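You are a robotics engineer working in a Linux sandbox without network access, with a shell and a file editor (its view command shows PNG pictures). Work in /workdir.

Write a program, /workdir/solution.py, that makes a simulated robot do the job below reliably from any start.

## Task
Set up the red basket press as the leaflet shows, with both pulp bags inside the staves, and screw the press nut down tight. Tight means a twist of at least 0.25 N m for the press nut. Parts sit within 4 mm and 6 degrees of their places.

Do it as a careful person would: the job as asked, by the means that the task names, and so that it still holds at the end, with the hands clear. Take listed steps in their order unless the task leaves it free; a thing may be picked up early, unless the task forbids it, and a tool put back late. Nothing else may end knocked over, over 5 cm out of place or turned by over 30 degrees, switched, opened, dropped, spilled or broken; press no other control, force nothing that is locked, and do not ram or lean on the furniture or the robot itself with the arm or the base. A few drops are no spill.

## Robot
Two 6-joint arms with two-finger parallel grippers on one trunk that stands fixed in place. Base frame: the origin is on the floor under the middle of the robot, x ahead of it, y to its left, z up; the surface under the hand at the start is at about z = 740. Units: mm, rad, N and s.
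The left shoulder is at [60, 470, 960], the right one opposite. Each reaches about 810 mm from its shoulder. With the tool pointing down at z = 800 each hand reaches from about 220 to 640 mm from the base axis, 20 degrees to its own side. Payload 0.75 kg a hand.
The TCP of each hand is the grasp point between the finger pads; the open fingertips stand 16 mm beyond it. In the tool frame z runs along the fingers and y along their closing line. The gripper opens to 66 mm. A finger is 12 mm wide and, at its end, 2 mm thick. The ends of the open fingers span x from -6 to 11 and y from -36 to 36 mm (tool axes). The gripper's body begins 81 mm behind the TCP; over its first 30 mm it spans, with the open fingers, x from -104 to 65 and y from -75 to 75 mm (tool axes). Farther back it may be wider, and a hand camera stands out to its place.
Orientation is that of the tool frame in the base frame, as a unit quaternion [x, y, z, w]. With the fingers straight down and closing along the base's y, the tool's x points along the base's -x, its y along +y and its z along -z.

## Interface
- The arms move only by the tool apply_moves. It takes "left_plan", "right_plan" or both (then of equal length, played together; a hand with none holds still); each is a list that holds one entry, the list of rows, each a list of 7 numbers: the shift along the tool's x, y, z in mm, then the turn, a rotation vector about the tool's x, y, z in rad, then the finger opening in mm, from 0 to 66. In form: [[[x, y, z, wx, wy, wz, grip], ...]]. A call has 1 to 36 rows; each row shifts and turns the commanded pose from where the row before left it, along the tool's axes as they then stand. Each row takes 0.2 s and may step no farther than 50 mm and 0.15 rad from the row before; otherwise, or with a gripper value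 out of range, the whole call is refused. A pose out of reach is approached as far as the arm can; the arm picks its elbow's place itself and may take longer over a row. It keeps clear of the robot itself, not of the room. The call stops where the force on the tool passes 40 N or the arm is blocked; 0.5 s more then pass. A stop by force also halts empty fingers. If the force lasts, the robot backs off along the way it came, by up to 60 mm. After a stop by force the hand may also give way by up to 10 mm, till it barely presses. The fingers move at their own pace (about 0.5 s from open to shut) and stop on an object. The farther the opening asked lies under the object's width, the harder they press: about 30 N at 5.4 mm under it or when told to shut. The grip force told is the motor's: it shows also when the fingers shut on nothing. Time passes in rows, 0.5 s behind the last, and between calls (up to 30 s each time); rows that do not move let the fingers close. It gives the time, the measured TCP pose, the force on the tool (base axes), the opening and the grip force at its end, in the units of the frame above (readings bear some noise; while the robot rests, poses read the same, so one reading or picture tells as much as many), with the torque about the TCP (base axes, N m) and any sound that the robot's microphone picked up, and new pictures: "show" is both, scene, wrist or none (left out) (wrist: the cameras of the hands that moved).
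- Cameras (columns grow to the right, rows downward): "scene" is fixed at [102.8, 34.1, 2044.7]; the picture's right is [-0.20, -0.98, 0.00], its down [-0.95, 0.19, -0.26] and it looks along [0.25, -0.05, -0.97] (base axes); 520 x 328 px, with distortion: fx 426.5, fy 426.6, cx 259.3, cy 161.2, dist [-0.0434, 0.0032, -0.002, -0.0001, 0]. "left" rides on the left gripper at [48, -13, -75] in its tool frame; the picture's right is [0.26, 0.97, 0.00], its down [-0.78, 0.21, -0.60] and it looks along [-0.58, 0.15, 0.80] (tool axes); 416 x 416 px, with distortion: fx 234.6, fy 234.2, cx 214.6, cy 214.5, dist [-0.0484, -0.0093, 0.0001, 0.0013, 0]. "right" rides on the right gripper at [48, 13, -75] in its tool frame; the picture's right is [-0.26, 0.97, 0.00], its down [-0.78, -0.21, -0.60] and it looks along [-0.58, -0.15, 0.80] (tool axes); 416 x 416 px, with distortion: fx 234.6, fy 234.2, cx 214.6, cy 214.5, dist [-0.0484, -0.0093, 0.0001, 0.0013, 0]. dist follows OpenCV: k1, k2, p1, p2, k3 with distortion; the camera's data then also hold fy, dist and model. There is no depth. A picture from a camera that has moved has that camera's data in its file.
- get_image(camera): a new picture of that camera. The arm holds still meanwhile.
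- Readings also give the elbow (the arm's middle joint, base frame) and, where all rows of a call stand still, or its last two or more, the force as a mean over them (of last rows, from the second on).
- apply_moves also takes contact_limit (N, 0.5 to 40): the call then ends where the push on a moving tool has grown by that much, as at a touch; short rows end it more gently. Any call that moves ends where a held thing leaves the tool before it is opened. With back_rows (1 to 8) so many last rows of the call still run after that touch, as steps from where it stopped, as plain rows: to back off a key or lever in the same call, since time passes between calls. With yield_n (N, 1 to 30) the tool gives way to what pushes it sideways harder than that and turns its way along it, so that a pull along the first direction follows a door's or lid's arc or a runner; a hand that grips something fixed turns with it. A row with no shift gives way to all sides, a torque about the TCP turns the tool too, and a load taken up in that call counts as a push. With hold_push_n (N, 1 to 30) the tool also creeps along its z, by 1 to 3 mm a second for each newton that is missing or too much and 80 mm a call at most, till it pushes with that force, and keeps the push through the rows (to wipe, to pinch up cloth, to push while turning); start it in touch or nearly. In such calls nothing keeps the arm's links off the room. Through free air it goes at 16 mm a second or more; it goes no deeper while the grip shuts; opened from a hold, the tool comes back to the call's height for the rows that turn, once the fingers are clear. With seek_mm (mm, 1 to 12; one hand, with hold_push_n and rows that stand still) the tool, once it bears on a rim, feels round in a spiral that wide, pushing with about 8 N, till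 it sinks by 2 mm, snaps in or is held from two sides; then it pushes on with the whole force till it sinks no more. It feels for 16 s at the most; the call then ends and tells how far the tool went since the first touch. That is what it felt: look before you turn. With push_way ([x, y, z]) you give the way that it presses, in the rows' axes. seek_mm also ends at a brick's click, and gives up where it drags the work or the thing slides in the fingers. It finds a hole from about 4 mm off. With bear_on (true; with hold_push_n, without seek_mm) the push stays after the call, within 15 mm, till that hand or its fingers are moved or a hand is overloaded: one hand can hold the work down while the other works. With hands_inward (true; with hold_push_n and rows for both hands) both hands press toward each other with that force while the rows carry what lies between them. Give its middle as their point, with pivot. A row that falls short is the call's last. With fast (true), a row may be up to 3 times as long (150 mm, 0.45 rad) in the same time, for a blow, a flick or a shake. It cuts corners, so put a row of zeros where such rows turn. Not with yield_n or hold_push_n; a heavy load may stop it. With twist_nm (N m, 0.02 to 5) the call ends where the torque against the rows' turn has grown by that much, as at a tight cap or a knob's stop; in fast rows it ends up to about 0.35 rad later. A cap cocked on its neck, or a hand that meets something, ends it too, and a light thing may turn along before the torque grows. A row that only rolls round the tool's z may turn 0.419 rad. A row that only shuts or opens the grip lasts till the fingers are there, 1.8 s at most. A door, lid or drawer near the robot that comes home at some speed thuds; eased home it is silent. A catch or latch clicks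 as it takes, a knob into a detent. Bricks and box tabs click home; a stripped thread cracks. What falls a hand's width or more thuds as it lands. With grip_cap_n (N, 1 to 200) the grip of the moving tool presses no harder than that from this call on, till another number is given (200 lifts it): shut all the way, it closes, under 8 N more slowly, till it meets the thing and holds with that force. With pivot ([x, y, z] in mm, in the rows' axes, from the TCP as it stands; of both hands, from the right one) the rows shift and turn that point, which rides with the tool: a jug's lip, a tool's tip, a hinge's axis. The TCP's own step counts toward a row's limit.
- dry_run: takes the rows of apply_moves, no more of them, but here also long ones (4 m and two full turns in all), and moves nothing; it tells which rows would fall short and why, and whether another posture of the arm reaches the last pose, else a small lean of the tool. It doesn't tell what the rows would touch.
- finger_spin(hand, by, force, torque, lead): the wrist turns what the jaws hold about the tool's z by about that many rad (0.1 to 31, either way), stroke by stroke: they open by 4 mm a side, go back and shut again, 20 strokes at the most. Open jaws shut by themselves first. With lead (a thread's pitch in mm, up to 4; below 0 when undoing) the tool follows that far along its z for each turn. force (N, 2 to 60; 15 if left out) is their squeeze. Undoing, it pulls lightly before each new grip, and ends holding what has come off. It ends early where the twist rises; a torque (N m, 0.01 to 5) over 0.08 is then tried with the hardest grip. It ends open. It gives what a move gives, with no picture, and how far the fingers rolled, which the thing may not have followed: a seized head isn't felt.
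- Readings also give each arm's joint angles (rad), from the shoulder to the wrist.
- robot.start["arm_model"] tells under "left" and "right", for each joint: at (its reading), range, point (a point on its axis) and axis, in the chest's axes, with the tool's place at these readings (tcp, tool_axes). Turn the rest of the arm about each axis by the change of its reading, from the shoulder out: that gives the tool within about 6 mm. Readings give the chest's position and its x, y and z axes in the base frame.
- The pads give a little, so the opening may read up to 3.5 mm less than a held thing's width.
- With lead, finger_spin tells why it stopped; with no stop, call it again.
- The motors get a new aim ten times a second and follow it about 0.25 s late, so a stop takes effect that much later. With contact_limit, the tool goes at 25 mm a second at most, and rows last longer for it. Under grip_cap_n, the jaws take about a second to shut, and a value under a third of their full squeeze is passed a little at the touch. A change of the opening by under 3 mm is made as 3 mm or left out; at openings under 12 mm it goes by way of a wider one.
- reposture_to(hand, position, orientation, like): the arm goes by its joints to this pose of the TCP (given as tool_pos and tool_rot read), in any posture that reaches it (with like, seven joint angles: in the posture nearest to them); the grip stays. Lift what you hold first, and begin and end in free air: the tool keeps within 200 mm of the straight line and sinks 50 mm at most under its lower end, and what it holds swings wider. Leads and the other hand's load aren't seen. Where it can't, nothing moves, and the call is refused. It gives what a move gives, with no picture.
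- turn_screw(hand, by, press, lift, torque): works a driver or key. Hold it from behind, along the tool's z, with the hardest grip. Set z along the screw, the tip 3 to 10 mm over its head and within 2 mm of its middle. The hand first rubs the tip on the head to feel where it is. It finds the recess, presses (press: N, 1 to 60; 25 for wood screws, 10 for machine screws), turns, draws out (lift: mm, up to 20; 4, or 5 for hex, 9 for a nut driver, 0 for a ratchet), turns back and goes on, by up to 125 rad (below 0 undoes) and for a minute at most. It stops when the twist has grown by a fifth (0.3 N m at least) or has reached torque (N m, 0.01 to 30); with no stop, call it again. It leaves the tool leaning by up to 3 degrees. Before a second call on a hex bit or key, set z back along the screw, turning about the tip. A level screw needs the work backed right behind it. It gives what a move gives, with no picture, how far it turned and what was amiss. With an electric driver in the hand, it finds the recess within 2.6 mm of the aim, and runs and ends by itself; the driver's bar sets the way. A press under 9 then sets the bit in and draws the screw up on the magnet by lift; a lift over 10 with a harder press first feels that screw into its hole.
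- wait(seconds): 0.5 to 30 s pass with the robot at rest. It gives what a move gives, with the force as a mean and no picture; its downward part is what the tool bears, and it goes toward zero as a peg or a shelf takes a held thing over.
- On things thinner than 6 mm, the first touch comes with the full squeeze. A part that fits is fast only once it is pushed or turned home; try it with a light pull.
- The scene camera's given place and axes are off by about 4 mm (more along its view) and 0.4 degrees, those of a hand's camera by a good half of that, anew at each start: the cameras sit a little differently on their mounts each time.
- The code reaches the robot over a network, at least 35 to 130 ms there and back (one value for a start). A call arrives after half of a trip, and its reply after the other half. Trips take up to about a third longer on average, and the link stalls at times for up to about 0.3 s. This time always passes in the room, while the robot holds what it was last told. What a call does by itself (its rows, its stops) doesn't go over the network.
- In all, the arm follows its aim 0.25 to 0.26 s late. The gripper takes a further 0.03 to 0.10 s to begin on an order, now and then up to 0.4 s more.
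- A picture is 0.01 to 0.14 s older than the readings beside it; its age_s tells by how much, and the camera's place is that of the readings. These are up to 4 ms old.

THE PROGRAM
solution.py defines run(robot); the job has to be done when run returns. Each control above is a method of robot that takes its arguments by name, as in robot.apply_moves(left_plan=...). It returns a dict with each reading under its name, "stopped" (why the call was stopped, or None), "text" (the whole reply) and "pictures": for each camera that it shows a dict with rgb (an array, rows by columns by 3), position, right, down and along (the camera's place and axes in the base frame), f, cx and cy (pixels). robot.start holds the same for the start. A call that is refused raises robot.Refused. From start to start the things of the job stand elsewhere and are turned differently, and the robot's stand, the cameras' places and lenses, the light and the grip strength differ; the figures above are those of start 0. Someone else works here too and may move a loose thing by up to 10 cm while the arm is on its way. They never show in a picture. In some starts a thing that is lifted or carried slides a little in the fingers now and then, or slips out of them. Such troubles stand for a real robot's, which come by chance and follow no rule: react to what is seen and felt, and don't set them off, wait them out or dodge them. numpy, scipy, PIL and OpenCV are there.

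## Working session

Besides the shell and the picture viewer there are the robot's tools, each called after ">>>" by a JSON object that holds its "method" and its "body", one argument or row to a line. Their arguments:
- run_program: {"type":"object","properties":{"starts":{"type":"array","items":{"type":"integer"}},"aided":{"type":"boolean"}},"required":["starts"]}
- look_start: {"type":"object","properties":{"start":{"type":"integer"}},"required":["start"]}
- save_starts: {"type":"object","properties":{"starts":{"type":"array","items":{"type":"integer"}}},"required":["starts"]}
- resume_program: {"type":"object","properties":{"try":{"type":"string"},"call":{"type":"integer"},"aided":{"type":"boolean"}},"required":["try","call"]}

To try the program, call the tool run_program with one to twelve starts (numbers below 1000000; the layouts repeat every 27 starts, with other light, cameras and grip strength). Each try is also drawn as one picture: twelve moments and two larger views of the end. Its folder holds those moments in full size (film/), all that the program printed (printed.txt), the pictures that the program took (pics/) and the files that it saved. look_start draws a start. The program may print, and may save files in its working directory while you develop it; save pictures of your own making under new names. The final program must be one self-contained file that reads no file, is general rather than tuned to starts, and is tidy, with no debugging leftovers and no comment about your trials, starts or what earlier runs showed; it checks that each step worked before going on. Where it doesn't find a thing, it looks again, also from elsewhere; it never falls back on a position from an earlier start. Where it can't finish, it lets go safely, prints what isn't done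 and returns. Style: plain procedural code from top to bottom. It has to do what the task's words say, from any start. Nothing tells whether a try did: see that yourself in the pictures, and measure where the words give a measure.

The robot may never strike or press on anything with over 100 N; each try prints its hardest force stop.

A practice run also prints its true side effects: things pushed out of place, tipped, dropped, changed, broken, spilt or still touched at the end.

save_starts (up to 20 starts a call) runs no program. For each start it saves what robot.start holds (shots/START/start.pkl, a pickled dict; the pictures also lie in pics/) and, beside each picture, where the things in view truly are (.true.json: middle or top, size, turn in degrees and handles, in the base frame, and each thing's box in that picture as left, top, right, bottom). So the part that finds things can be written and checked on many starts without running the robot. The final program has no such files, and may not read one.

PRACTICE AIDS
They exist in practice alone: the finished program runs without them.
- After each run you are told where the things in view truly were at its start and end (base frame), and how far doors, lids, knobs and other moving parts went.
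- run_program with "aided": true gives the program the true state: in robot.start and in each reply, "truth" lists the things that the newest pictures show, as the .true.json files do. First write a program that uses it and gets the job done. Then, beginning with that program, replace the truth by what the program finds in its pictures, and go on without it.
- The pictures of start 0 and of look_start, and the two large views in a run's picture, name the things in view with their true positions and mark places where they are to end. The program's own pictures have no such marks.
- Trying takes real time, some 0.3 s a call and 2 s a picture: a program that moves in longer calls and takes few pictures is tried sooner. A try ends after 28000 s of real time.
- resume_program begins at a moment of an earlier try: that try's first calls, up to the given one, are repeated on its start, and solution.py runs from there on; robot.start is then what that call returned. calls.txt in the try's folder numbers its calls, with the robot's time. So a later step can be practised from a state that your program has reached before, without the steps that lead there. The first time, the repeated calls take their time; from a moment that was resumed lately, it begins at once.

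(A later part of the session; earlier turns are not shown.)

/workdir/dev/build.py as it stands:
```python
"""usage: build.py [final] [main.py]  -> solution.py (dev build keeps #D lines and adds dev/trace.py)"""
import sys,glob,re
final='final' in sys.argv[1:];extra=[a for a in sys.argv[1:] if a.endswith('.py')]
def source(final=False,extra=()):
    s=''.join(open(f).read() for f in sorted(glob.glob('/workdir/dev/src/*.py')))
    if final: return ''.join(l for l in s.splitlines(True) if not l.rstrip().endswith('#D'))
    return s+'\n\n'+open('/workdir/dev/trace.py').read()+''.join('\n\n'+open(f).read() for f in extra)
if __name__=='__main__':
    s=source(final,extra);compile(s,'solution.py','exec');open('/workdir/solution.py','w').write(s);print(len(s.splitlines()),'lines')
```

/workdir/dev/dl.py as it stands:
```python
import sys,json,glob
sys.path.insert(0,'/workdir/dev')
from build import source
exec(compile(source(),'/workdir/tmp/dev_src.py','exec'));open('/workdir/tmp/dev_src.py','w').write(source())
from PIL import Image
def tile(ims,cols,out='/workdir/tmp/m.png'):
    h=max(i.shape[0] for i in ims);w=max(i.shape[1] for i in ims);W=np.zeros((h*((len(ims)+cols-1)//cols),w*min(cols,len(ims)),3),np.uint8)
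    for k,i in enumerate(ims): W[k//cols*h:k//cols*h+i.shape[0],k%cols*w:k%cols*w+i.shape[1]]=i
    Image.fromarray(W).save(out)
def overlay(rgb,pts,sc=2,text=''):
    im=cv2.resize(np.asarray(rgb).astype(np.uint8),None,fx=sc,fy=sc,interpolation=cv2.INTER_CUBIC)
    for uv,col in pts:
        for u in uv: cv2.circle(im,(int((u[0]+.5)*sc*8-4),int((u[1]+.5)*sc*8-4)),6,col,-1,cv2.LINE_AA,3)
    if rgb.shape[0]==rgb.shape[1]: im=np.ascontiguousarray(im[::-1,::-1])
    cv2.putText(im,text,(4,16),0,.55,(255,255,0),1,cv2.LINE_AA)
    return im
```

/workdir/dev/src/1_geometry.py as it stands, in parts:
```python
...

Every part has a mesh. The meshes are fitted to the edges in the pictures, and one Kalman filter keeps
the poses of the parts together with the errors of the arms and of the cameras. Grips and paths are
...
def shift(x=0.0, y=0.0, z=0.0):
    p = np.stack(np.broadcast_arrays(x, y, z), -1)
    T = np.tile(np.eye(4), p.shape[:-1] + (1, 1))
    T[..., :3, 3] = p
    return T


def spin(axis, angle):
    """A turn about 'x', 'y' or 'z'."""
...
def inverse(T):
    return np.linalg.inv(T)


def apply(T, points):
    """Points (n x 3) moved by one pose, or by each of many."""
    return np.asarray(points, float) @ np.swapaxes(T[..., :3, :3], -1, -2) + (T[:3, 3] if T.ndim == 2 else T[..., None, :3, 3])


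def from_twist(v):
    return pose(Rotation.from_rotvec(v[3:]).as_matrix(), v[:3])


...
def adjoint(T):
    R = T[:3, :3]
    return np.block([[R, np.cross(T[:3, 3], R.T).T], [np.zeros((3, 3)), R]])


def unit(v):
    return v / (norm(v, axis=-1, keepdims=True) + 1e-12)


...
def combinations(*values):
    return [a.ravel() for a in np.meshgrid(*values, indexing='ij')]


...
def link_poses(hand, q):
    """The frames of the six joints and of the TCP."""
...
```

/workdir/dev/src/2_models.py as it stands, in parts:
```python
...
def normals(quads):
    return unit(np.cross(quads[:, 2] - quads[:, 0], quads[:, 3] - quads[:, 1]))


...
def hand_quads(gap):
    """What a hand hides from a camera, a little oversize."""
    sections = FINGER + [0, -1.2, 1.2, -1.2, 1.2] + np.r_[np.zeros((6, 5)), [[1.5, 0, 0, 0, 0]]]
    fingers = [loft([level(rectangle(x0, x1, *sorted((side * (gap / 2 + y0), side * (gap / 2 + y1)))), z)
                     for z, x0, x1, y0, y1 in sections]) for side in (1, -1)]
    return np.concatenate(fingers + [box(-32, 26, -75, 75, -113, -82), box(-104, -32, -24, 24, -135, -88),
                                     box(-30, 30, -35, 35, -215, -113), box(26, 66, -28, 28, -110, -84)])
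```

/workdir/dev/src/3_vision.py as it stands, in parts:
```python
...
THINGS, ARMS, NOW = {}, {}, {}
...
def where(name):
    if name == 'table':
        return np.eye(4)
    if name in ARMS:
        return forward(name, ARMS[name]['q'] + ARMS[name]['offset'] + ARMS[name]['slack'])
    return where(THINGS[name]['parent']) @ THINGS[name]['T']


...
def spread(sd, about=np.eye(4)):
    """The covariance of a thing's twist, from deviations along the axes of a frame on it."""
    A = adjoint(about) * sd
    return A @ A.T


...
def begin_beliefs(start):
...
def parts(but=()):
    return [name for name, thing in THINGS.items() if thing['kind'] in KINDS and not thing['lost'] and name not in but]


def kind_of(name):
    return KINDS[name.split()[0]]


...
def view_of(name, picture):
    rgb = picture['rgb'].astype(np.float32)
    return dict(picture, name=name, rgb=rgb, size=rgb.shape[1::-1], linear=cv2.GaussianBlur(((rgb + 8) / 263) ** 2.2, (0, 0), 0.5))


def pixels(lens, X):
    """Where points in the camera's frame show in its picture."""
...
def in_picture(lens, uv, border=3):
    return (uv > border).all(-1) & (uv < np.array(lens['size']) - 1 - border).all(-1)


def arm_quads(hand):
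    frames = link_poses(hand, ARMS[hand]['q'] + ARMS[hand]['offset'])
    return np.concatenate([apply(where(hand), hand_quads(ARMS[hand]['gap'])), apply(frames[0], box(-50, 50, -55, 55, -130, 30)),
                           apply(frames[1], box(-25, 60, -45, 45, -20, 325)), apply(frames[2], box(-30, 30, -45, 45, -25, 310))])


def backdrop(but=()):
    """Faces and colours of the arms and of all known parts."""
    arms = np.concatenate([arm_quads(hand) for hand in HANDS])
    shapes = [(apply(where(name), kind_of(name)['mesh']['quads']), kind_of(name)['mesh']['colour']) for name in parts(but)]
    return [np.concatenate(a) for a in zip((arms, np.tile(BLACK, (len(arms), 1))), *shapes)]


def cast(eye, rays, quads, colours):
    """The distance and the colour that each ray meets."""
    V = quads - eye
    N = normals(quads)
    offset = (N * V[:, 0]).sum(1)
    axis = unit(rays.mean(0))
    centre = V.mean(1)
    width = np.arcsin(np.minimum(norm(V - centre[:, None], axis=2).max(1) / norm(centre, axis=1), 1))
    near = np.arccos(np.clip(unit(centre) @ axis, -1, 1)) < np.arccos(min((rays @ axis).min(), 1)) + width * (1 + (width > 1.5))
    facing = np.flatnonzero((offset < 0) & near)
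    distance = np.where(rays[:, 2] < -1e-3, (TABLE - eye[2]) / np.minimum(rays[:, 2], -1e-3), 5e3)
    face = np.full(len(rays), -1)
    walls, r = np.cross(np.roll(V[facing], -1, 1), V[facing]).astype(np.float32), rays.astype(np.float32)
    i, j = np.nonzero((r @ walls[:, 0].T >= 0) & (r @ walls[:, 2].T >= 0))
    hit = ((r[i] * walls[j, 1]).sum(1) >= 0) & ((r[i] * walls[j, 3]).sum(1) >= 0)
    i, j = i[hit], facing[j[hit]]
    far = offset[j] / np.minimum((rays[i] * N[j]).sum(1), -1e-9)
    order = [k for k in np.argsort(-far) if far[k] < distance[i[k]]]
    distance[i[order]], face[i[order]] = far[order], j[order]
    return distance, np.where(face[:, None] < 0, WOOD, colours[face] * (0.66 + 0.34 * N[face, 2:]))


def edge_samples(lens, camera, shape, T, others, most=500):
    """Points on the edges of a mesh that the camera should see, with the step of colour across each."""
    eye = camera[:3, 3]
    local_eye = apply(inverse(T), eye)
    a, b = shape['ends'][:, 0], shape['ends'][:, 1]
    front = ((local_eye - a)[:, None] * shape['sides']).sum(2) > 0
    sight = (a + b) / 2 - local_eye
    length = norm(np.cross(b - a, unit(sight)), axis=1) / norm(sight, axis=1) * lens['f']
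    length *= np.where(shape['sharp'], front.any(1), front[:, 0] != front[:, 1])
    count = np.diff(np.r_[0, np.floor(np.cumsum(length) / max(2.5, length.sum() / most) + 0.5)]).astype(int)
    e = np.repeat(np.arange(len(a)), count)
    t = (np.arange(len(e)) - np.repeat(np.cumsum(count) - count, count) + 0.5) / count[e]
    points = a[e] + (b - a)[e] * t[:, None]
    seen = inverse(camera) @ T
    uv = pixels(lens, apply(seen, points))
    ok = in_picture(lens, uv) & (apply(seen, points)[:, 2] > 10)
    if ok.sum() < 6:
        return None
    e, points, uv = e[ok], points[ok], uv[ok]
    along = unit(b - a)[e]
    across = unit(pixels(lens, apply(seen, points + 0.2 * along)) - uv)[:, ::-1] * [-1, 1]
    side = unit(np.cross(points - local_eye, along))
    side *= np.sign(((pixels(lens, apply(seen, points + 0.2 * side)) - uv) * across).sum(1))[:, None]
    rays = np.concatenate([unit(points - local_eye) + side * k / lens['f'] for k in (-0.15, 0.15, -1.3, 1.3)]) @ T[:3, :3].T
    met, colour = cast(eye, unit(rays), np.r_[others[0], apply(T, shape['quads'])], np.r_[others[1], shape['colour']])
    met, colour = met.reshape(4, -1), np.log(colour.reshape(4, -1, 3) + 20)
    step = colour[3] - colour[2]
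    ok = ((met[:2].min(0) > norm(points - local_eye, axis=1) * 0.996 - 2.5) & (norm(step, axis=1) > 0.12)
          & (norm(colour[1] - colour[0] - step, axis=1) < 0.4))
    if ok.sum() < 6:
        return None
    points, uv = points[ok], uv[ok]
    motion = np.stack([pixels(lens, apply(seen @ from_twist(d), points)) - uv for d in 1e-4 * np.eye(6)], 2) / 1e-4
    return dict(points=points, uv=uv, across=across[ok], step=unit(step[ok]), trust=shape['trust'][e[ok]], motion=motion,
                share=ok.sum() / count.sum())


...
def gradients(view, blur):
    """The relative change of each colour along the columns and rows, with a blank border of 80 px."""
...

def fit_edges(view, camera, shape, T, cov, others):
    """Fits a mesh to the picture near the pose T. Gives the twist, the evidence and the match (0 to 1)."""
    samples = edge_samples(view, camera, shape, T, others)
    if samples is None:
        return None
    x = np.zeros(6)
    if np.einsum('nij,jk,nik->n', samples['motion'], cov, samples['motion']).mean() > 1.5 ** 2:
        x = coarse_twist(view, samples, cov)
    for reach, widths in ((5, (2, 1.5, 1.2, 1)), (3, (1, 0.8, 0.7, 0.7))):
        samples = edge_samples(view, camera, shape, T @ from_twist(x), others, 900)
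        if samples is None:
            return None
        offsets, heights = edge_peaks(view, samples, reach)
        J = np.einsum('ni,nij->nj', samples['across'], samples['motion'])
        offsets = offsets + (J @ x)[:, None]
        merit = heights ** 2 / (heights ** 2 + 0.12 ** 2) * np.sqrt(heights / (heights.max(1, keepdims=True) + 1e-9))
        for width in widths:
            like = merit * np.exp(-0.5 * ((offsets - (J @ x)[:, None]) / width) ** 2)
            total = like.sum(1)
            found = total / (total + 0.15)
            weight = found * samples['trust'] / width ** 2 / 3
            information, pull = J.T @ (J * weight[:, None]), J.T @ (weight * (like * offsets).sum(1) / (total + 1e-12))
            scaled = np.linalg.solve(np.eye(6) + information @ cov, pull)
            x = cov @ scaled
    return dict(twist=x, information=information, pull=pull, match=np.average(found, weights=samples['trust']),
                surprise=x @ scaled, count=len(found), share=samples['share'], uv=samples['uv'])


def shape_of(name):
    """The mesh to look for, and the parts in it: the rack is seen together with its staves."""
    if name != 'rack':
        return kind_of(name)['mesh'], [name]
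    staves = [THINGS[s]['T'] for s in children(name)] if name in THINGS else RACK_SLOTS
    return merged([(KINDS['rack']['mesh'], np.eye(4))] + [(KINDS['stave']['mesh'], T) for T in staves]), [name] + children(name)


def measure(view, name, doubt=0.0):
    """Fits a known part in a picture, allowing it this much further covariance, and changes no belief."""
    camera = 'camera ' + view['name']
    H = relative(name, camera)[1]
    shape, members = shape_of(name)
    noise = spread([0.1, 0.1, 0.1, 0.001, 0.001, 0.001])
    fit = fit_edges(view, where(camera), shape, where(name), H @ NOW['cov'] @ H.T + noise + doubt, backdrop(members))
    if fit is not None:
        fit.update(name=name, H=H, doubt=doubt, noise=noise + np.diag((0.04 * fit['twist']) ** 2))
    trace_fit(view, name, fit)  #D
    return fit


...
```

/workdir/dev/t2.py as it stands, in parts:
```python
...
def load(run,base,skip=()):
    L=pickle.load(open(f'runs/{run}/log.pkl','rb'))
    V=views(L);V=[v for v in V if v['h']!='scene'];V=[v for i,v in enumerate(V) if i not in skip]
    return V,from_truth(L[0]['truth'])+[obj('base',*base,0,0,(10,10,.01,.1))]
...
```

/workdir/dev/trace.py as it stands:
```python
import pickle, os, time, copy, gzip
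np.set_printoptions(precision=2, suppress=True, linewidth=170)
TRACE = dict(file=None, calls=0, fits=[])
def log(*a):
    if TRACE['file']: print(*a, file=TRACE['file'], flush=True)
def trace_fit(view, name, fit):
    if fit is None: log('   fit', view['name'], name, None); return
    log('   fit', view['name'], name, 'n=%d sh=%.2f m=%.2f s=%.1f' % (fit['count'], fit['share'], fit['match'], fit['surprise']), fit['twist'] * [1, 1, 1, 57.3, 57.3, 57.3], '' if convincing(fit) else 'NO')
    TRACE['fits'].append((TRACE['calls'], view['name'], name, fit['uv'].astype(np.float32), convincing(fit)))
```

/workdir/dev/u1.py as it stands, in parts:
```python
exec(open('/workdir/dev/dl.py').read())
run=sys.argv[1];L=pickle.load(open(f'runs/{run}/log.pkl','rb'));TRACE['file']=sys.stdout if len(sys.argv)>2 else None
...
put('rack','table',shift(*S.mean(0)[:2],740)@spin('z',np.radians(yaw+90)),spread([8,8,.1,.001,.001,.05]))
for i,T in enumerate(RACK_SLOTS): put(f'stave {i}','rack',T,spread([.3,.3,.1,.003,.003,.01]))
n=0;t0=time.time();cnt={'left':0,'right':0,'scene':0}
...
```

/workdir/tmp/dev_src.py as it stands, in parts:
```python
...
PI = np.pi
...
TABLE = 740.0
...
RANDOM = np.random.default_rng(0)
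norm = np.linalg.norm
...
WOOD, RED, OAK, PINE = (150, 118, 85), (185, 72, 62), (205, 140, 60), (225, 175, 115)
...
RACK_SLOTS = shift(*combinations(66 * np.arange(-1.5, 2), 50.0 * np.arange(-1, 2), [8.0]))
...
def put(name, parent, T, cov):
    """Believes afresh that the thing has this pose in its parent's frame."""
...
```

```bash
cd /workdir; export OMP_NUM_THREADS=1 OPENBLAS_NUM_THREADS=1; cat > dev/src/4_search.py <<'E'


# ---------------------------------------------------------------- finding a part from scratch

WORKSPACE = (200, 800, -600, 480)
ON_TABLE = np.array([1, 1, 0.02, 2e-4, 2e-4, 0])
UPRIGHT = {'washer': shift(z=17)}


def tones(rgb):
    """Brightness and two colour ratios, each scaled by how much it may vary on one material."""
    r, g, b = np.moveaxis(np.log(np.asarray(rgb, np.float32) + 12), -1, 0)
    return np.stack([g / 0.42, (r - g) / 0.13, (g - b) / 0.15], -1)


def balanced_tones(view):
    """The picture's tones, shifted so that the table has its usual ones."""
    if 'tones' not in view:
        x, y = combinations(np.arange(280, 700, 8.0), np.arange(-500, 500, 8.0))
        camera = where('camera ' + view['name'])
        points = np.c_[x, y, np.full(len(x), TABLE)]
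        uv = pixels(view, apply(inverse(camera), points))
        u, v = uv[in_picture(view, uv)].astype(int).T
        seen = tones(view['rgb'])
        table = seen[v, u]
        table = table[np.abs(table - tones(WOOD))[:, 1:].max(1) < 2]
        view['tones'] = seen + (tones(WOOD) - np.median(table, 0) if len(table) > 50 else 0)
    return view['tones']


def likeness(seen, colour):
    """Near 1 where the tones are this colour's rather than the table's."""
    own, table = [np.exp(-0.25 * ((seen - tones(c)) ** 2).sum(-1)) for c in (colour, WOOD)]
    return own / (own + table + 0.2)


def colour_share(view, shape, T, others):
    """How well the pixels that the mesh would cover have its colours."""
    camera = where('camera ' + view['name'])
    quads = apply(T, shape['quads'])
    area = norm(np.cross(quads[:, 2] - quads[:, 0], quads[:, 3] - quads[:, 1]), axis=1)
    area *= np.maximum((unit(camera[:3, 3] - quads.mean(1)) * normals(quads)).sum(1), 0)
    face = RANDOM.choice(len(quads), 200, p=area / area.sum())
    points = np.einsum('nk,nkj->nj', RANDOM.dirichlet(np.ones(4), 200), quads[face])
    uv = pixels(view, apply(inverse(camera), points))
    sight = points - camera[:3, 3]
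    met, colour = cast(camera[:3, 3], unit(sight), np.r_[others[0], quads], np.r_[others[1], shape['colour']])
    ok = in_picture(view, uv) & (met > norm(sight, axis=1) - 1)
    u, v = np.rint(uv[ok]).astype(int).T
    return likeness(balanced_tones(view)[v, u], colour[ok]).mean() if ok.sum() > 20 else 0.0


def likely_spots(view, name, rest, area, count):
    """Places on the table where the picture has a patch of the part's colour and size."""
    kind = kind_of(name)
    cell = max(2.0, kind['radius'] / 12)
    quads = apply(rest, kind['mesh']['quads'])
    quads = quads[normals(quads)[:, 2] > 0.3]
    sizes = norm(np.cross(quads[:, 2] - quads[:, 0], quads[:, 3] - quads[:, 1]), axis=1)
    height = np.average(quads[:, :, 2].mean(1), weights=sizes)
    half = int(1.4 * kind['radius'] / cell)
    patch = np.zeros((2 * half + 1,) * 2, np.float32)
    for yaw in [0] if name in ('rack', 'leaflet') else np.arange(0, 2 * PI, PI / 8):
        layer = patch * 0
        for quad in apply(spin('z', yaw), quads - apply(rest, kind['middle'])):
            cv2.fillConvexPoly(layer, np.rint(quad[:, 1::-1] / cell + half).astype(np.int32), 1)
        patch += layer
    rim = cv2.dilate(patch, np.ones((7, 7))) * (patch == 0)
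    xs, ys = np.arange(area[0] - half * cell, area[1] + half * cell, cell), np.arange(area[2] - half * cell, area[3] + half * cell, cell)
    x, y = combinations(xs, ys)
    uv = pixels(view, apply(inverse(where('camera ' + view['name'])), np.c_[x, y, np.full(len(x), TABLE + height)]))
    uv = uv.reshape(len(xs), len(ys), 2).astype(np.float32)
    plan = cv2.remap(likeness(balanced_tones(view), kind['colour']).astype(np.float32), uv[..., 0], uv[..., 1], cv2.INTER_LINEAR)
    score = cv2.filter2D(plan, -1, patch / patch.sum() - 0.7 * rim / rim.sum())[half:-half, half:-half]
    i, j = np.nonzero((score == cv2.dilate(score, np.ones((11, 11)))) & (score > 0.04))
    best = np.argsort(-score[i, j])[:count]
    return np.c_[xs[i[best] + half], ys[j[best] + half]]


def search(view, name, area=WORKSPACE, rest=None, count=5):
    """The best place in the area for the part, lying as rest says: (merit, pose), or (0, None)."""
    kind = kind_of(name)
    rest = UPRIGHT.get(name, np.eye(4)) if rest is None else rest
    shape, members = shape_of(name)
    others, camera = backdrop(members), where('camera ' + view['name'])
    period = kind['period'] if rest[2, 2] > 0.9 else 2 * PI
    yaws = {'base': [0], 'leaflet': [-0.2, 0.2], 'rack': np.arange(-0.6, 0.7, 0.3)}.get(name, np.arange(0, period or 0.1, PI / 6))
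    middle = apply(rest, kind['middle']) * [1, 1, 0]
    sd = ON_TABLE * (4 + kind['radius'] / 14) + [0, 0, 0, 0, 0, 0.15 * (period > 0)]
    cov = spread(sd, inverse(rest) @ shift(*middle))
    best = 0, None
    for x, y in likely_spots(view, name, rest, area, count):
        for yaw in yaws:
            T = shift(x, y, TABLE) @ spin('z', yaw) @ shift(*-middle) @ rest
            fit = fit_edges(view, camera, shape, T, cov, others)
            if fit is None or fit['count'] < 10:
                break
            T = T @ from_twist(fit['twist'])
            overlap = min([clearance(apply(T, kind['middle'])[None], members + ['stand', 'washer'] * (name in ('stand', 'washer')), False)[0], 0])
            merit = (fit['match'] - 0.3) * colour_share(view, shape, T, others) ** 0.5 * (overlap == 0) * (1 - np.exp(-fit['count'] / 15))
            trace_search(view, name, T, fit, merit)  #D
            if merit > best[0]:
                best = merit, T
    return best
E
cat > dev/src/5_motion.py <<'E'


# ---------------------------------------------------------------- clearance

def distance_to(kind, points):
    """The signed distance from points in a part's own frame to its solids."""
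    nearest = np.full(len(points), np.inf)
    for low, high, inner, outer, lean in kind['solids']:
        p = apply(spin('y', -lean), points) if lean else points
        r = np.hypot(p[:, 0], p[:, 1])
        d = np.c_[np.maximum(low - p, p - high), np.maximum(r - outer, inner - r)]
        nearest = np.minimum(nearest, norm(np.maximum(d, 0), axis=1) + np.minimum(d.max(1), 0))
    return nearest


def clearance(points, but=(), table=True, reach=70.0):
    """The distance from each point to the nearest part (or the table), up to reach."""
    nearest = np.minimum(points[:, 2] - TABLE, reach) if table else np.full(len(points), reach)
    for name in parts(but):
        kind, T = kind_of(name), where(name)
        offset = points - apply(T, kind['middle'])
        near = np.flatnonzero(np.einsum('ij,ij->i', offset, offset) < (kind['radius'] + reach) ** 2)
        if len(near):
            nearest[near] = np.minimum(nearest[near], distance_to(kind, apply(inverse(T), points[near])))
    return nearest
E
cat >> dev/trace.py <<'E'
def trace_search(view, name, T, fit, merit):
    TRACE.setdefault('search', []).append((view['name'], name, T, fit['match'], fit['count'], merit, fit['uv']))
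E
cat > dev/u2.py <<'E'
exec(open('/workdir/dev/dl.py').read())
cam=sys.argv[1];ims=[]
for s in map(int,sys.argv[2:]):
    r=pickle.load(open(f'shots/{s}/start.pkl','rb'));begin_beliefs(r);v=view_of(cam,r['pictures'][cam]);t0=time.time();out=[];pts=[]
    for k,name in enumerate(('leaflet','base','rack','hoop','plate','bag 0','bag 1','nut','washer','block')):
        TRACE['search']=[];m,T=search(v,name,(200,900,-600,480) if name=='leaflet' else WORKSPACE)
        if T is None: out.append(name+' -');continue
        S=sorted(TRACE['search'],key=lambda a:-a[5]);b=S[0];alt=[a[5] for a in S if norm(a[2][:2,3]-T[:2,3])>45]
        out.append('%s %.2f(%.2f)/%.2f'%(name[:5],m,b[3],max(alt+[0])))
        pts.append((b[6],[(0,255,0),(0,255,255),(255,0,255)][k%3] if m>.18 else (255,255,255)))
        if m>.18:
            put(name,'table',T,spread(ON_TABLE))
            if name=='rack':
                for i,S in enumerate(RACK_SLOTS): put(f'stave {i}','rack',S,spread([.3,.3,.1,.003,.003,.01]))
    print(s,'%.1fs'%(time.time()-t0),' '.join(out));ims.append(overlay(v['rgb'],pts,2 if cam=='scene' else 2,str(s)))
    im=ims[-1]
    if cam=='scene':
        u=pixels(v,apply(inverse(where('camera scene')),[[520,-80,740.]]))[0]*2;x=int(np.clip(u[0]-330,0,im.shape[1]-660));ims[-1]=im[:,x:x+660]
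tile(ims,3)
E
python dev/u2.py scene 1 2 13 14 16 17 19 26 5
```

```text
1 3.8s leafl 0.41(0.83)/0.17 base 0.27(0.68)/0.03 rack 0.34(0.74)/0.18 hoop 0.08(0.46)/0.04 plate 0.36(0.82)/0.05 bag 0 0.31(0.74)/0.14 bag 1 0.07(0.41)/0.06 nut 0.23(0.66)/0.00 washe 0.23(0.81)/0.00 block 0.18(0.64)/0.04
2 3.3s leafl 0.36(0.79)/0.12 base 0.25(0.70)/0.00 rack 0.29(0.73)/0.00 hoop 0.32(0.71)/0.02 plate 0.36(0.83)/0.10 bag 0 0.20(0.83)/0.08 bag 1 0.06(0.39)/0.06 nut 0.27(0.72)/0.00 washer - block 0.13(0.53)/0.12
13 3.4s leafl 0.41(0.85)/0.11 base 0.06(0.43)/0.05 rack 0.29(0.77)/0.21 hoop 0.29(0.81)/0.08 plate 0.33(0.82)/0.03 bag 0 0.30(0.77)/0.17 bag 1 0.16(0.59)/0.15 nut 0.24(0.68)/0.17 washe 0.00(0.31)/0.00 block 0.21(0.63)/0.10
14 2.9s leafl 0.38(0.86)/0.09 base - rack 0.19(0.63)/0.17 hoop 0.14(0.59)/0.00 plate 0.07(0.46)/0.06 bag 0 0.33(0.78)/0.29 bag 1 0.29(0.72)/0.13 nut 0.05(0.45)/0.00 washe 0.03(0.41)/0.01 block -
16 3.3s leafl 0.42(0.86)/0.11 base 0.34(0.78)/0.01 rack 0.34(0.80)/0.19 hoop 0.09(0.51)/0.06 plate 0.10(0.48)/0.07 bag 0 0.31(0.78)/0.18 bag 1 0.10(0.46)/0.09 nut - washe 0.17(0.75)/0.00 block 0.11(0.48)/0.00
17 2.6s leafl 0.13(0.52)/0.11 base 0.16(0.62)/0.00 rack 0.20(0.62)/0.14 hoop - plate 0.09(0.47)/0.08 bag 0 0.15(0.60)/0.11 bag 1 0.15(0.60)/0.12 nut 0.12(0.57)/0.08 washer - block 0.21(0.78)/0.10
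19 3.1s leafl 0.45(0.86)/0.15 base 0.22(0.67)/0.00 rack 0.27(0.74)/0.10 hoop 0.29(0.70)/0.00 plate 0.06(0.41)/0.05 bag 0 0.07(0.40)/0.07 bag 1 0.07(0.40)/0.06 nut 0.21(0.62)/0.00 washer - block 0.13(0.53)/0.10
26 3.4s leafl 0.38(0.77)/0.11 base 0.22(0.70)/0.00 rack 0.07(0.42)/0.07 hoop 0.33(0.79)/0.00 plate 0.07(0.43)/0.04 bag 0 0.13(0.52)/0.08 bag 1 0.14(0.54)/0.07 nut - washe 0.16(0.77)/0.05 block 0.25(0.70)/0.18
5 3.3s leafl 0.44(0.85)/0.30 base 0.29(0.70)/0.00 rack 0.32(0.73)/-0.00 hoop 0.24(0.61)/0.00 plate 0.31(0.86)/0.04 bag 0 0.11(0.50)/0.07 bag 1 0.09(0.46)/0.08 nut 0.19(0.59)/0.00 washe 0.21(0.80)/0.00 block 0.03(0.35)/0.00
```

View /workdir/tmp/m.png

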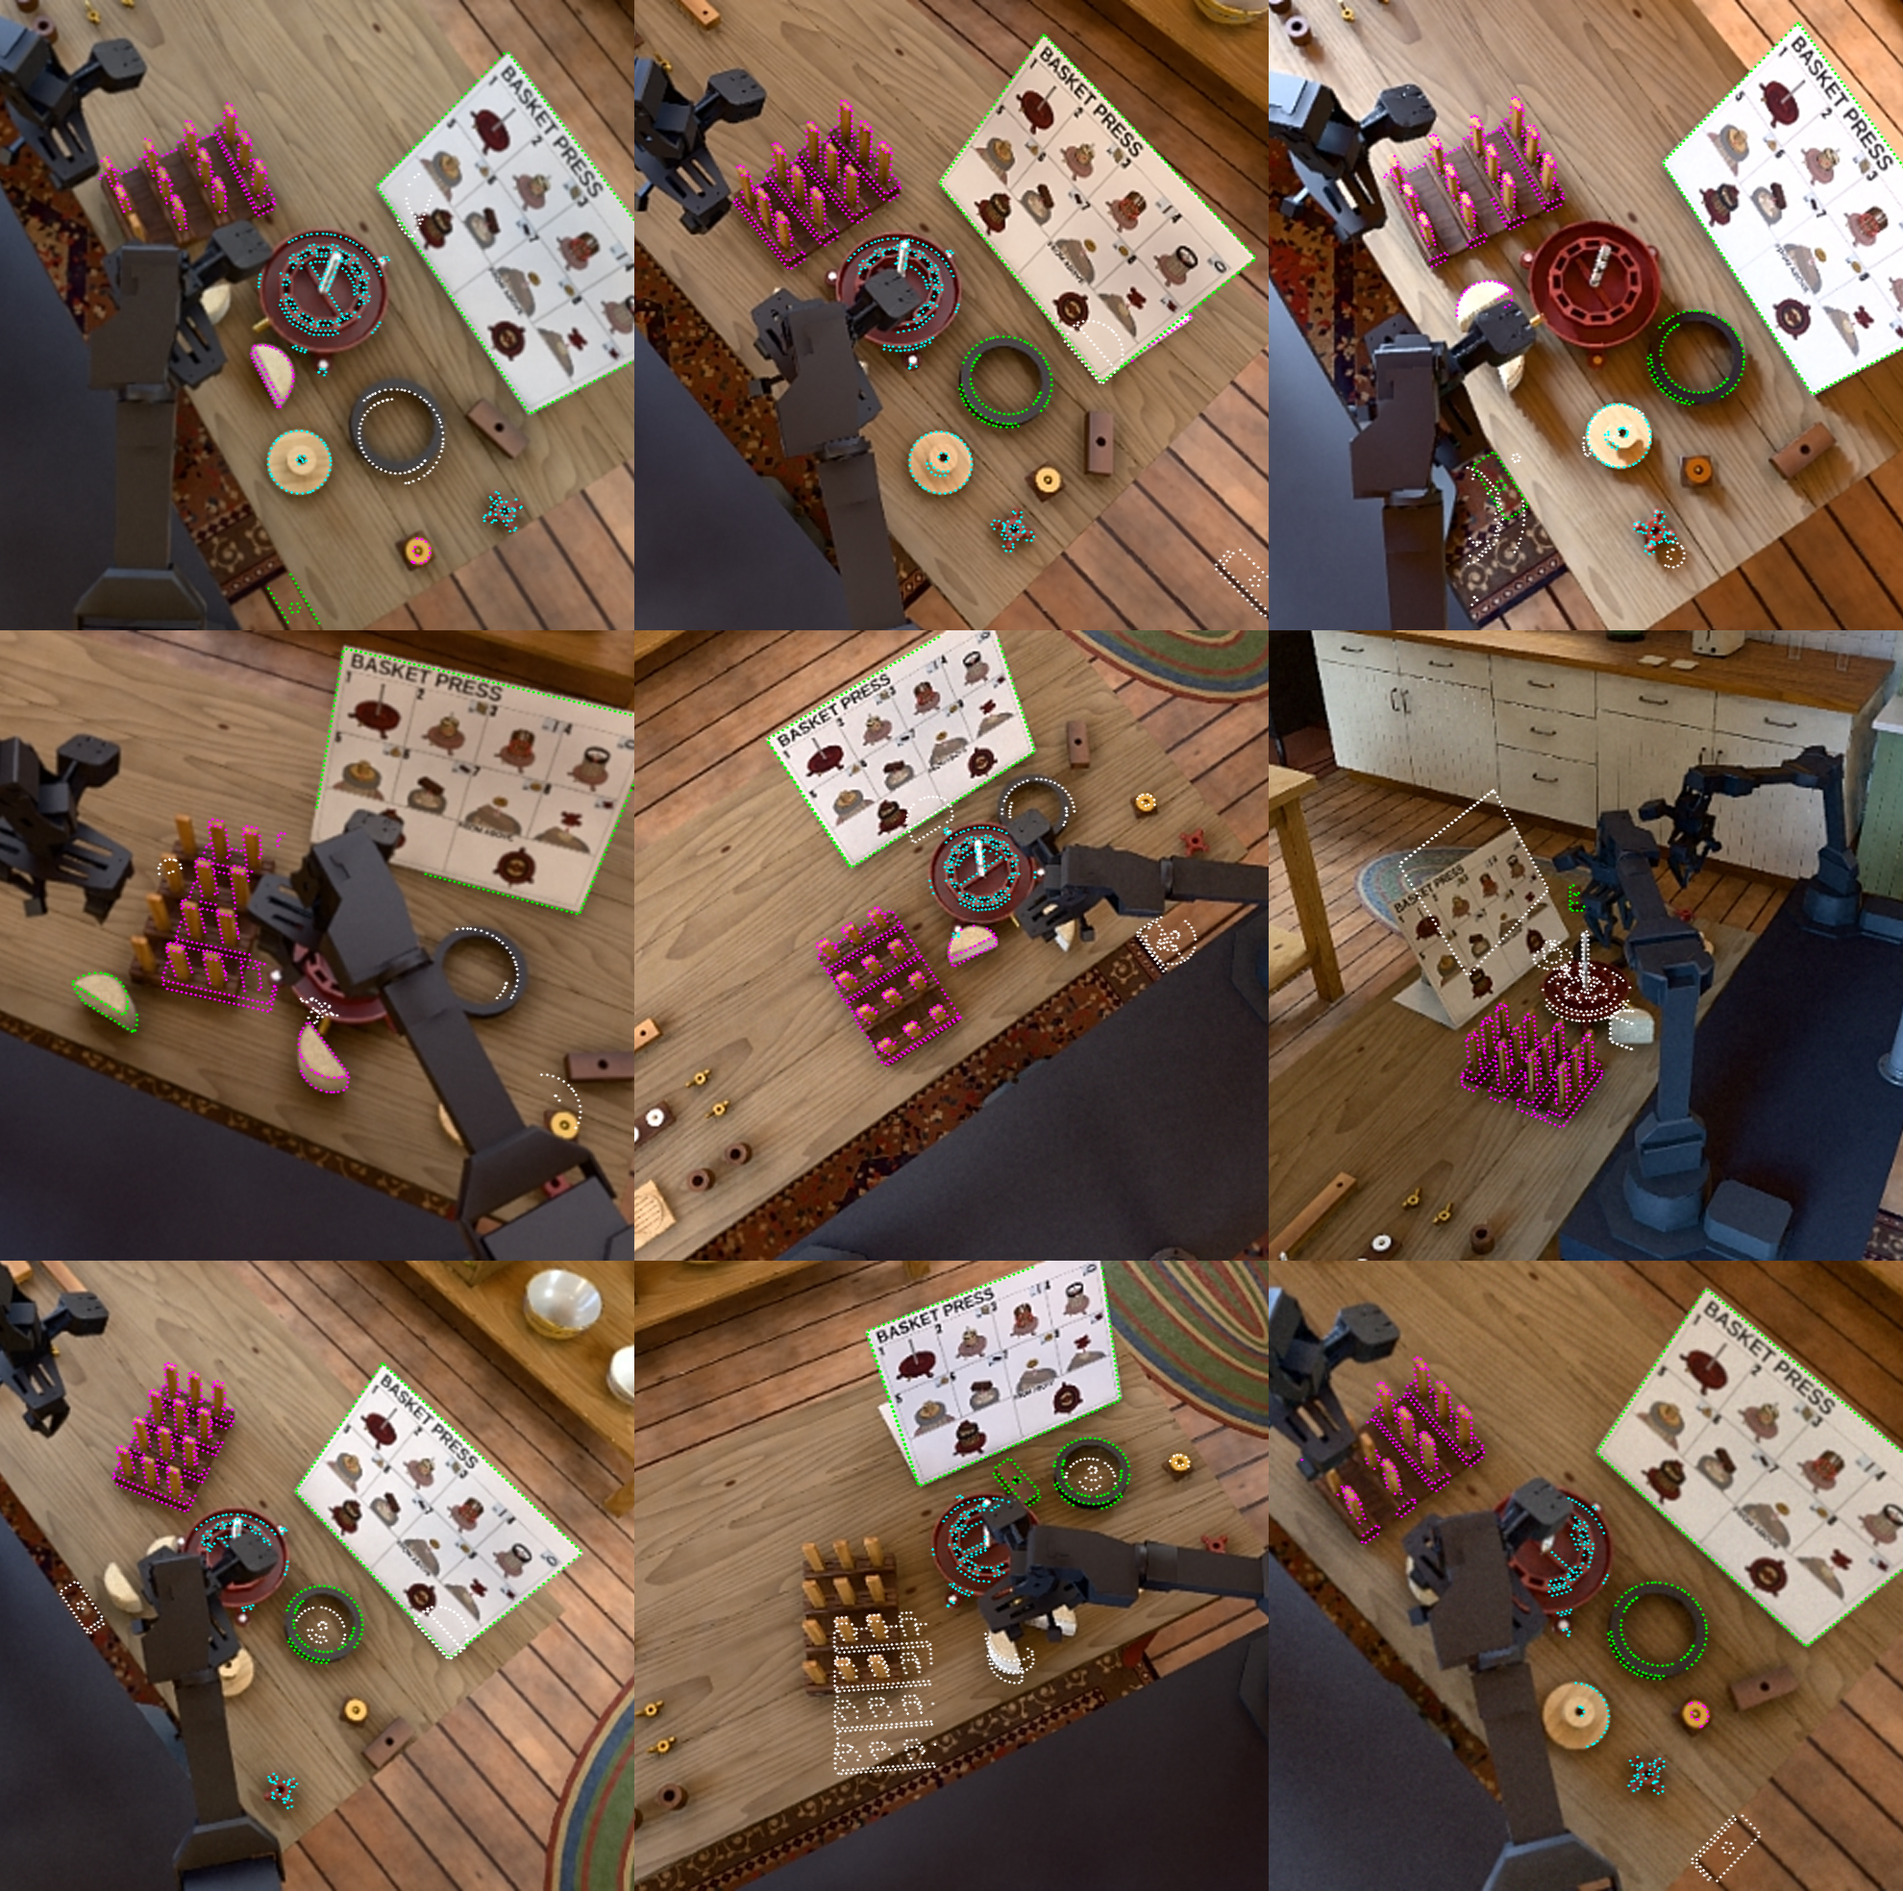

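```bash
cd /workdir; export OMP_NUM_THREADS=1 OPENBLAS_NUM_THREADS=1; python - <<'E'
import re
p='dev/src/3_vision.py';s=open(p).read()
s=s.replace('''    rgb = picture['rgb'].astype(np.float32)
    return dict(picture, name=name, rgb=rgb, size=rgb.shape[1::-1], linear=cv2.GaussianBlur(((rgb + 8) / 263) ** 2.2, (0, 0), 0.5))
''','''    """A picture with the camera's pose and the arms as they stand now."""
    rgb = picture['rgb'].astype(np.float32)
    return dict(picture, name=name, rgb=rgb, size=rgb.shape[1::-1], camera=where('camera ' + name), arms=arm_quads(),
                linear=cv2.GaussianBlur(((rgb + 8) / 263) ** 2.2, (0, 0), 0.5))
''')
a=s.index('def arm_quads');b=s.index('def cast')
s=s[:a]+'''def arm_quads():
    quads = []
    for hand, arm in ARMS.items():
        frames = link_poses(hand, arm['q'] + arm['offset'])
        quads += [apply(where(hand), hand_quads(arm['gap'])), apply(frames[0], box(-50, 50, -55, 55, -130, 30)),
                  apply(frames[1], box(-25, 60, -45, 45, -20, 325)), apply(frames[2], box(-30, 30, -45, 45, -25, 310))]
    return np.concatenate(quads)


def backdrop(view, but=()):
    """Faces and colours of the arms and of all known parts."""
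    shapes = [(apply(where(name), kind_of(name)['mesh']['quads']), kind_of(name)['mesh']['colour']) for name in parts(but)]
    return [np.concatenate(a) for a in zip((view['arms'], np.tile(BLACK, (len(view['arms']), 1))), *shapes)]


'''+s[b:]
s=s.replace("def edge_samples(lens, camera, shape, T, others, most=500):","def edge_samples(lens, shape, T, others, most=500):").replace("    eye = camera[:3, 3]\n    local_eye","    eye = lens['camera'][:3, 3]\n    local_eye").replace("seen = inverse(camera) @ T","seen = inverse(lens['camera']) @ T")
s=s.replace("def fit_edges(view, camera, shape","def fit_edges(view, shape").replace("edge_samples(view, camera, shape","edge_samples(view, shape")
s=s.replace("""    fit = fit_edges(view, where(camera), shape, where(name), H @ NOW['cov'] @ H.T + noise + doubt, backdrop(members))""","""    view.update(camera=where(camera), arms=arm_quads())
    fit = fit_edges(view, shape, where(name), H @ NOW['cov'] @ H.T + noise + doubt, backdrop(view, members))""")
s=s.replace("""    motion = np.stack([pixels(lens, apply(seen @ from_twist(d), points)) - uv for d in 1e-4 * np.eye(6)], 2) / 1e-4
""","""    moves = np.r_[np.eye(3)[:, None] + 0 * points, np.cross(np.eye(3)[:, None], points)]
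    motion = np.moveaxis(pixels(lens, apply(seen, points + 1e-4 * moves)) - uv, 0, 2) / 1e-4
""")
s=s.replace("""    order = [k for k in np.argsort(-far) if far[k] < distance[i[k]]]
""","""    order = np.argsort(-far)
    order = order[far[order] < distance[i[order]]]
""")
open(p,'w').write(s)
E
cat > dev/src/4_search.py <<'E'


# ---------------------------------------------------------------- finding a part from scratch

WORKSPACE = (245, 790, -530, 450)
ON_TABLE = np.array([1, 1, 0.02, 2e-4, 2e-4, 0])
UPRIGHT = {'washer': shift(z=17)}
NOTHING = [np.zeros((0, 4, 3)), np.zeros((0, 3))]


def tones(rgb):
    """Brightness and two colour ratios, each scaled by how much it may vary on one material."""
    r, g, b = np.moveaxis(np.log(np.asarray(rgb, np.float32) + 12), -1, 0)
    return np.stack([g / 0.5, (r - g) / 0.16, (g - b) / 0.2], -1)


def balanced_tones(view):
    """The picture's tones, shifted so that the table has its usual ones."""
    if 'tones' not in view:
        x, y = combinations(np.arange(280, 700, 8.0), np.arange(-500, 500, 8.0))
        uv = pixels(view, apply(inverse(view['camera']), np.c_[x, y, np.full(len(x), TABLE)]))
        u, v = uv[in_picture(view, uv)].astype(int).T
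        seen = tones(view['rgb'])
        table = seen[v, u]
        table = table[np.abs(table - tones(WOOD))[:, 1:].max(1) < 1.6]
        view['tones'] = seen + (tones(WOOD) - np.median(table, 0) if len(table) > 50 else 0)
    return view['tones']


def colour_share(view, shape, T, others):
    """How well the pixels that the mesh would cover have its colours (0 to 1)."""
    eye = view['camera'][:3, 3]
    quads = apply(T, shape['quads'])
    area = norm(np.cross(quads[:, 2] - quads[:, 0], quads[:, 3] - quads[:, 1]), axis=1)
    area *= np.maximum((unit(eye - quads.mean(1)) * normals(quads)).sum(1), 0)
    face = RANDOM.choice(len(quads), 200, p=area / area.sum())
    points = np.einsum('nk,nkj->nj', RANDOM.dirichlet(np.ones(4), 200), quads[face])
    uv = pixels(view, apply(inverse(view['camera']), points))
    met, colour = cast(eye, unit(points - eye), np.r_[others[0], quads], np.r_[others[1], shape['colour']])
    ok = in_picture(view, uv) & (met > norm(points - eye, axis=1) - 1)
    u, v = np.rint(uv[ok]).astype(int).T
    return np.exp(-0.25 * ((balanced_tones(view)[v, u] - tones(colour[ok])) ** 2).sum(1)).mean() if ok.sum() > 10 else 0.0


def edge_maps(view):
    """For each of 12 directions, how much the picture has an edge across it there or close by."""
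    if 'maps' not in view:
        G = gradients(view, 0.9)[79:-79, 79:-79]
        maps = [norm(G[..., :3] * np.cos(a) + G[..., 3:] * np.sin(a), axis=2) for a in np.arange(12) * PI / 12]
        maps = [np.tanh(1.5 * np.maximum(m - 1.3 * maps[k - 6], 0)).astype(np.float32) for k, m in enumerate(maps)]
        view['maps'] = np.array([cv2.blur(cv2.dilate(m, np.ones((2, 2))), (2, 2), anchor=(0, 0)) for m in maps])
    return view['maps']


def covered(view, quads):
    """The pixels that these faces cover."""
    X = apply(inverse(view['camera']), quads)
    X = X[(X[..., 2].min(1) > 4) & ((normals(X) * X[:, 0]).sum(1) < 0)]
    mask = np.zeros(view['size'][::-1], np.uint8)
    for quad in np.clip(pixels(view, X), -3e3, 3e3).astype(np.int32):
        cv2.fillConvexPoly(mask, quad, 1)
    return mask


def likely_poses(view, name, rest, area, count):
    """Poses on the table at which the part's edges would lie best on those of the picture."""
    kind, (shape, members) = kind_of(name), shape_of(name)
    hidden = np.pad(cv2.dilate(covered(view, backdrop(view, members + ['stand'])[0]), np.ones((3, 3))), 1, constant_values=1)
    maps = np.where(hidden, np.float32(0.15), edge_maps(view))
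    period = kind['period'] if rest[2, 2] > 0.9 else 2 * PI
    yaws = {'base': [0], 'leaflet': [-0.26, 0.26], 'rack': [-0.52, 0, 0.52]}.get(name, np.arange(0, period or 0.1, PI / 6))
    middle = apply(rest, kind['middle']) * [1, 1, 0]
    centred = shift(*-middle) @ rest
    centre = [(area[0] + area[1]) / 2, (area[2] + area[3]) / 2, TABLE]
    step = np.clip(1.5 * min(norm(centre - view['camera'][:3, 3]), 1.3 * (view['camera'][2, 3] - TABLE)) / view['f'], 2, 5)
    turns = int(np.ceil(0.25 * kind['radius'] / step)) if period else 1
    xs, ys = [np.linspace(a, b, 2 * int(np.ceil((b - a) / step / 30)) + 1) for a, b in (area[:2], area[2:])]
    dx, dy, turn = combinations(*[np.arange(a[0] - a[1], a[1] - a[0], step) for a in (xs, ys)], ((np.arange(turns) + 0.5) / turns - 0.5) * PI / 6)
    moves = np.c_[dx, dy, 0 * dx, 0 * dx, 0 * dx, turn].T.astype(np.float32)
    found = []
    for x, y, yaw in zip(*combinations(xs[1::2], ys[1::2], yaws)):
        T = shift(x, y, TABLE)
        samples = edge_samples(view, shape, T @ spin('z', yaw) @ centred, NOTHING, 60 if kind['radius'] < 60 else 200, border=-60)
        if samples is None:
            continue
        motion = samples['motion'] @ adjoint(inverse(spin('z', yaw) @ centred))
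        at = (samples['uv'][..., None].astype(np.float32) + 1.5 + motion.astype(np.float32) @ moves).astype(np.int32)
        across = np.rint(np.arctan2(samples['across'][:, 1], samples['across'][:, 0]) * 12 / PI).astype(int) % 12
        score = samples['trust'] @ maps[across[:, None], np.clip(at[:, 1], 0, maps.shape[1] - 1), np.clip(at[:, 0], 0, maps.shape[2] - 1)]
        for _ in range(2):
            k = score.argmax()
            found.append((score[k] / samples['trust'].sum(), x + dx[k], y + dy[k], yaw + turn[k]))
            score[np.hypot(dx - dx[k], dy - dy[k]) < 25] = 0
    chosen = []
    for entry in sorted(found, reverse=True):
        if len(chosen) < count and sum(np.hypot(entry[1] - c[1], entry[2] - c[2]) < 25 for c in chosen) < 2:
            chosen.append(entry)
    return [shift(x, y, TABLE) @ spin('z', yaw) @ centred for _, x, y, yaw in chosen]


def table_spread(name, T, sd, turn):
    """The covariance of a part that can only slide and turn on the table."""
    about = inverse(T) @ shift(*apply(T, kind_of(name)['middle']))
    return spread(ON_TABLE * sd + [0, 0, 0, 0, 0, turn * (kind_of(name)['period'] > 0)], about)


def search(views, name, area=WORKSPACE, rests=None, count=8):
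    """The place in the area that the pictures together favour for the part: (merit, pose), or (0, None)."""
    shape, members = shape_of(name)
    others = [backdrop(view, members + ['stand']) for view in views]
    best = 0, None
    for first in views:
        for T in [T for rest in rests or [UPRIGHT.get(name, np.eye(4))] for T in likely_poses(first, name, rest, area, count)]:
            if clearance(apply(T, [kind_of(name)['middle']]), members + ['stand'])[0] < 2:
                continue
            merits, weights = [0], [0.25]
            for view, rest_of_scene in sorted(zip(views, others), key=lambda pair: pair[0] is not first):
                fit = fit_edges(view, shape, T, table_spread(name, T, 3.5, 0.06), rest_of_scene)
                if fit is not None:
                    fitted = T @ from_twist(fit['twist'])
                    merits.append((fit['match'] - 0.35) * colour_share(view, shape, fitted, rest_of_scene) ** 0.5)
                    weights.append(np.sqrt(min(fit['count'], 120) / 60) * min(1, fit['share'] / 0.4))
                    T = fitted if view is first else T
                    trace_search(view, name, fitted, fit, merits[-1])  #D
                if view is first and merits[-1] < 0.08:
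                    break
            if np.average(merits, weights=weights) > best[0]:
                best = np.average(merits, weights=weights), T
    return best
E
sed -i 's/def edge_samples(lens, shape, T, others, most=500):/def edge_samples(lens, shape, T, others, most=500, border=3):/; s/ok = in_picture(lens, uv) & (apply(seen, points)/ok = in_picture(lens, uv, border) \& (apply(seen, points)/' dev/src/3_vision.py
sed -i "s/m,T=search(v,name,(200,900,-600,480) if name=='leaflet' else WORKSPACE)/m,T=search([v],name,(550,950,-400,300) if name=='leaflet' else WORKSPACE)/; s/m>.18/m>.15/g" dev/u2.py
python dev/u2.py scene 1 2 13 14 16 17 19 26 5
```

```text
1 5.6s leafl 0.36(0.82)/0.20 base 0.20(0.69)/0.04 rack 0.27(0.74)/0.25 hoop 0.05(0.46)/0.01 plate 0.37(0.82)/0.07 bag 0 0.29(0.73)/0.05 bag 1 0.07(0.46)/0.06 nut 0.11(0.58)/0.03 washe 0.21(0.80)/0.01 block 0.22(0.69)/0.15
2 6.5s leafl 0.33(0.79)/0.22 base 0.16(0.69)/0.02 rack 0.24(0.73)/0.23 hoop 0.29(0.71)/0.03 plate 0.36(0.83)/0.11 bag 0 0.03(0.59)/0.03 bag 1 0.03(0.57)/0.03 nut 0.18(0.72)/0.05 washe 0.09(0.83)/0.07 block 0.24(0.76)/0.12
13 7.1s leafl 0.38(0.85)/0.21 base 0.11(0.66)/0.01 rack 0.27(0.76)/0.23 hoop 0.22(0.81)/0.12 plate 0.33(0.82)/0.13 bag 0 0.08(0.63)/0.08 bag 1 0.07(0.61)/0.08 nut 0.10(0.64)/0.08 washe 0.09(0.84)/0.01 block 0.22(0.77)/0.28
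14 6.8s leafl 0.37(0.86)/0.17 base 0.00(0.37)/0.00 rack 0.21(0.72)/0.15 hoop 0.04(0.47)/0.00 plate 0.07(0.47)/0.02 bag 0 0.33(0.78)/0.37 bag 1 0.29(0.72)/0.07 nut 0.02(0.46)/0.01 washe 0.05(0.78)/0.06 block 0.21(0.70)/0.06
16 4.5s leafl 0.39(0.85)/0.24 base 0.23(0.78)/0.05 rack 0.26(0.80)/0.25 hoop 0.22(0.68)/0.08 plate 0.07(0.50)/0.07 bag 0 0.19(0.63)/0.16 bag 1 0.12(0.57)/0.07 nut 0.05(0.61)/0.06 washe 0.20(0.78)/0.03 block 0.22(0.71)/0.21
17 4.1s leafl 0.34(0.81)/0.14 base 0.10(0.62)/0.05 rack 0.20(0.71)/0.15 hoop 0.10(0.60)/0.02 plate 0.08(0.57)/0.05 bag 0 0.08(0.61)/0.07 bag 1 0.09(0.61)/0.07 nut 0.07(0.56)/0.09 washe 0.00(0.48)/0.00 block 0.03(0.49)/0.03
19 4.5s leafl 0.40(0.86)/0.21 base 0.02(0.45)/0.02 rack 0.22(0.74)/0.17 hoop 0.26(0.70)/0.11 plate 0.08(0.66)/0.04 bag 0 0.26(0.72)/0.20 bag 1 0.19(0.70)/0.21 nut 0.10(0.62)/0.10 washe 0.12(0.82)/0.01 block 0.23(0.73)/0.14
26 4.8s leafl 0.32(0.77)/0.14 base 0.12(0.64)/0.02 rack 0.23(0.75)/0.19 hoop 0.30(0.79)/0.06 plate 0.10(0.60)/0.10 bag 0 0.10(0.64)/0.05 bag 1 0.10(0.64)/0.05 nut 0.06(0.48)/0.04 washe 0.05(0.62)/0.07 block 0.14(0.64)/0.20
5 6.7s leafl 0.38(0.85)/0.21 base 0.15(0.68)/0.01 rack 0.26(0.73)/0.18 hoop 0.19(0.61)/0.08 plate 0.28(0.86)/0.04 bag 0 0.03(0.43)/0.03 bag 1 0.03(0.43)/0.03 nut 0.08(0.53)/0.10 washe 0.20(0.79)/0.01 block 0.15(0.58)/0.12
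```

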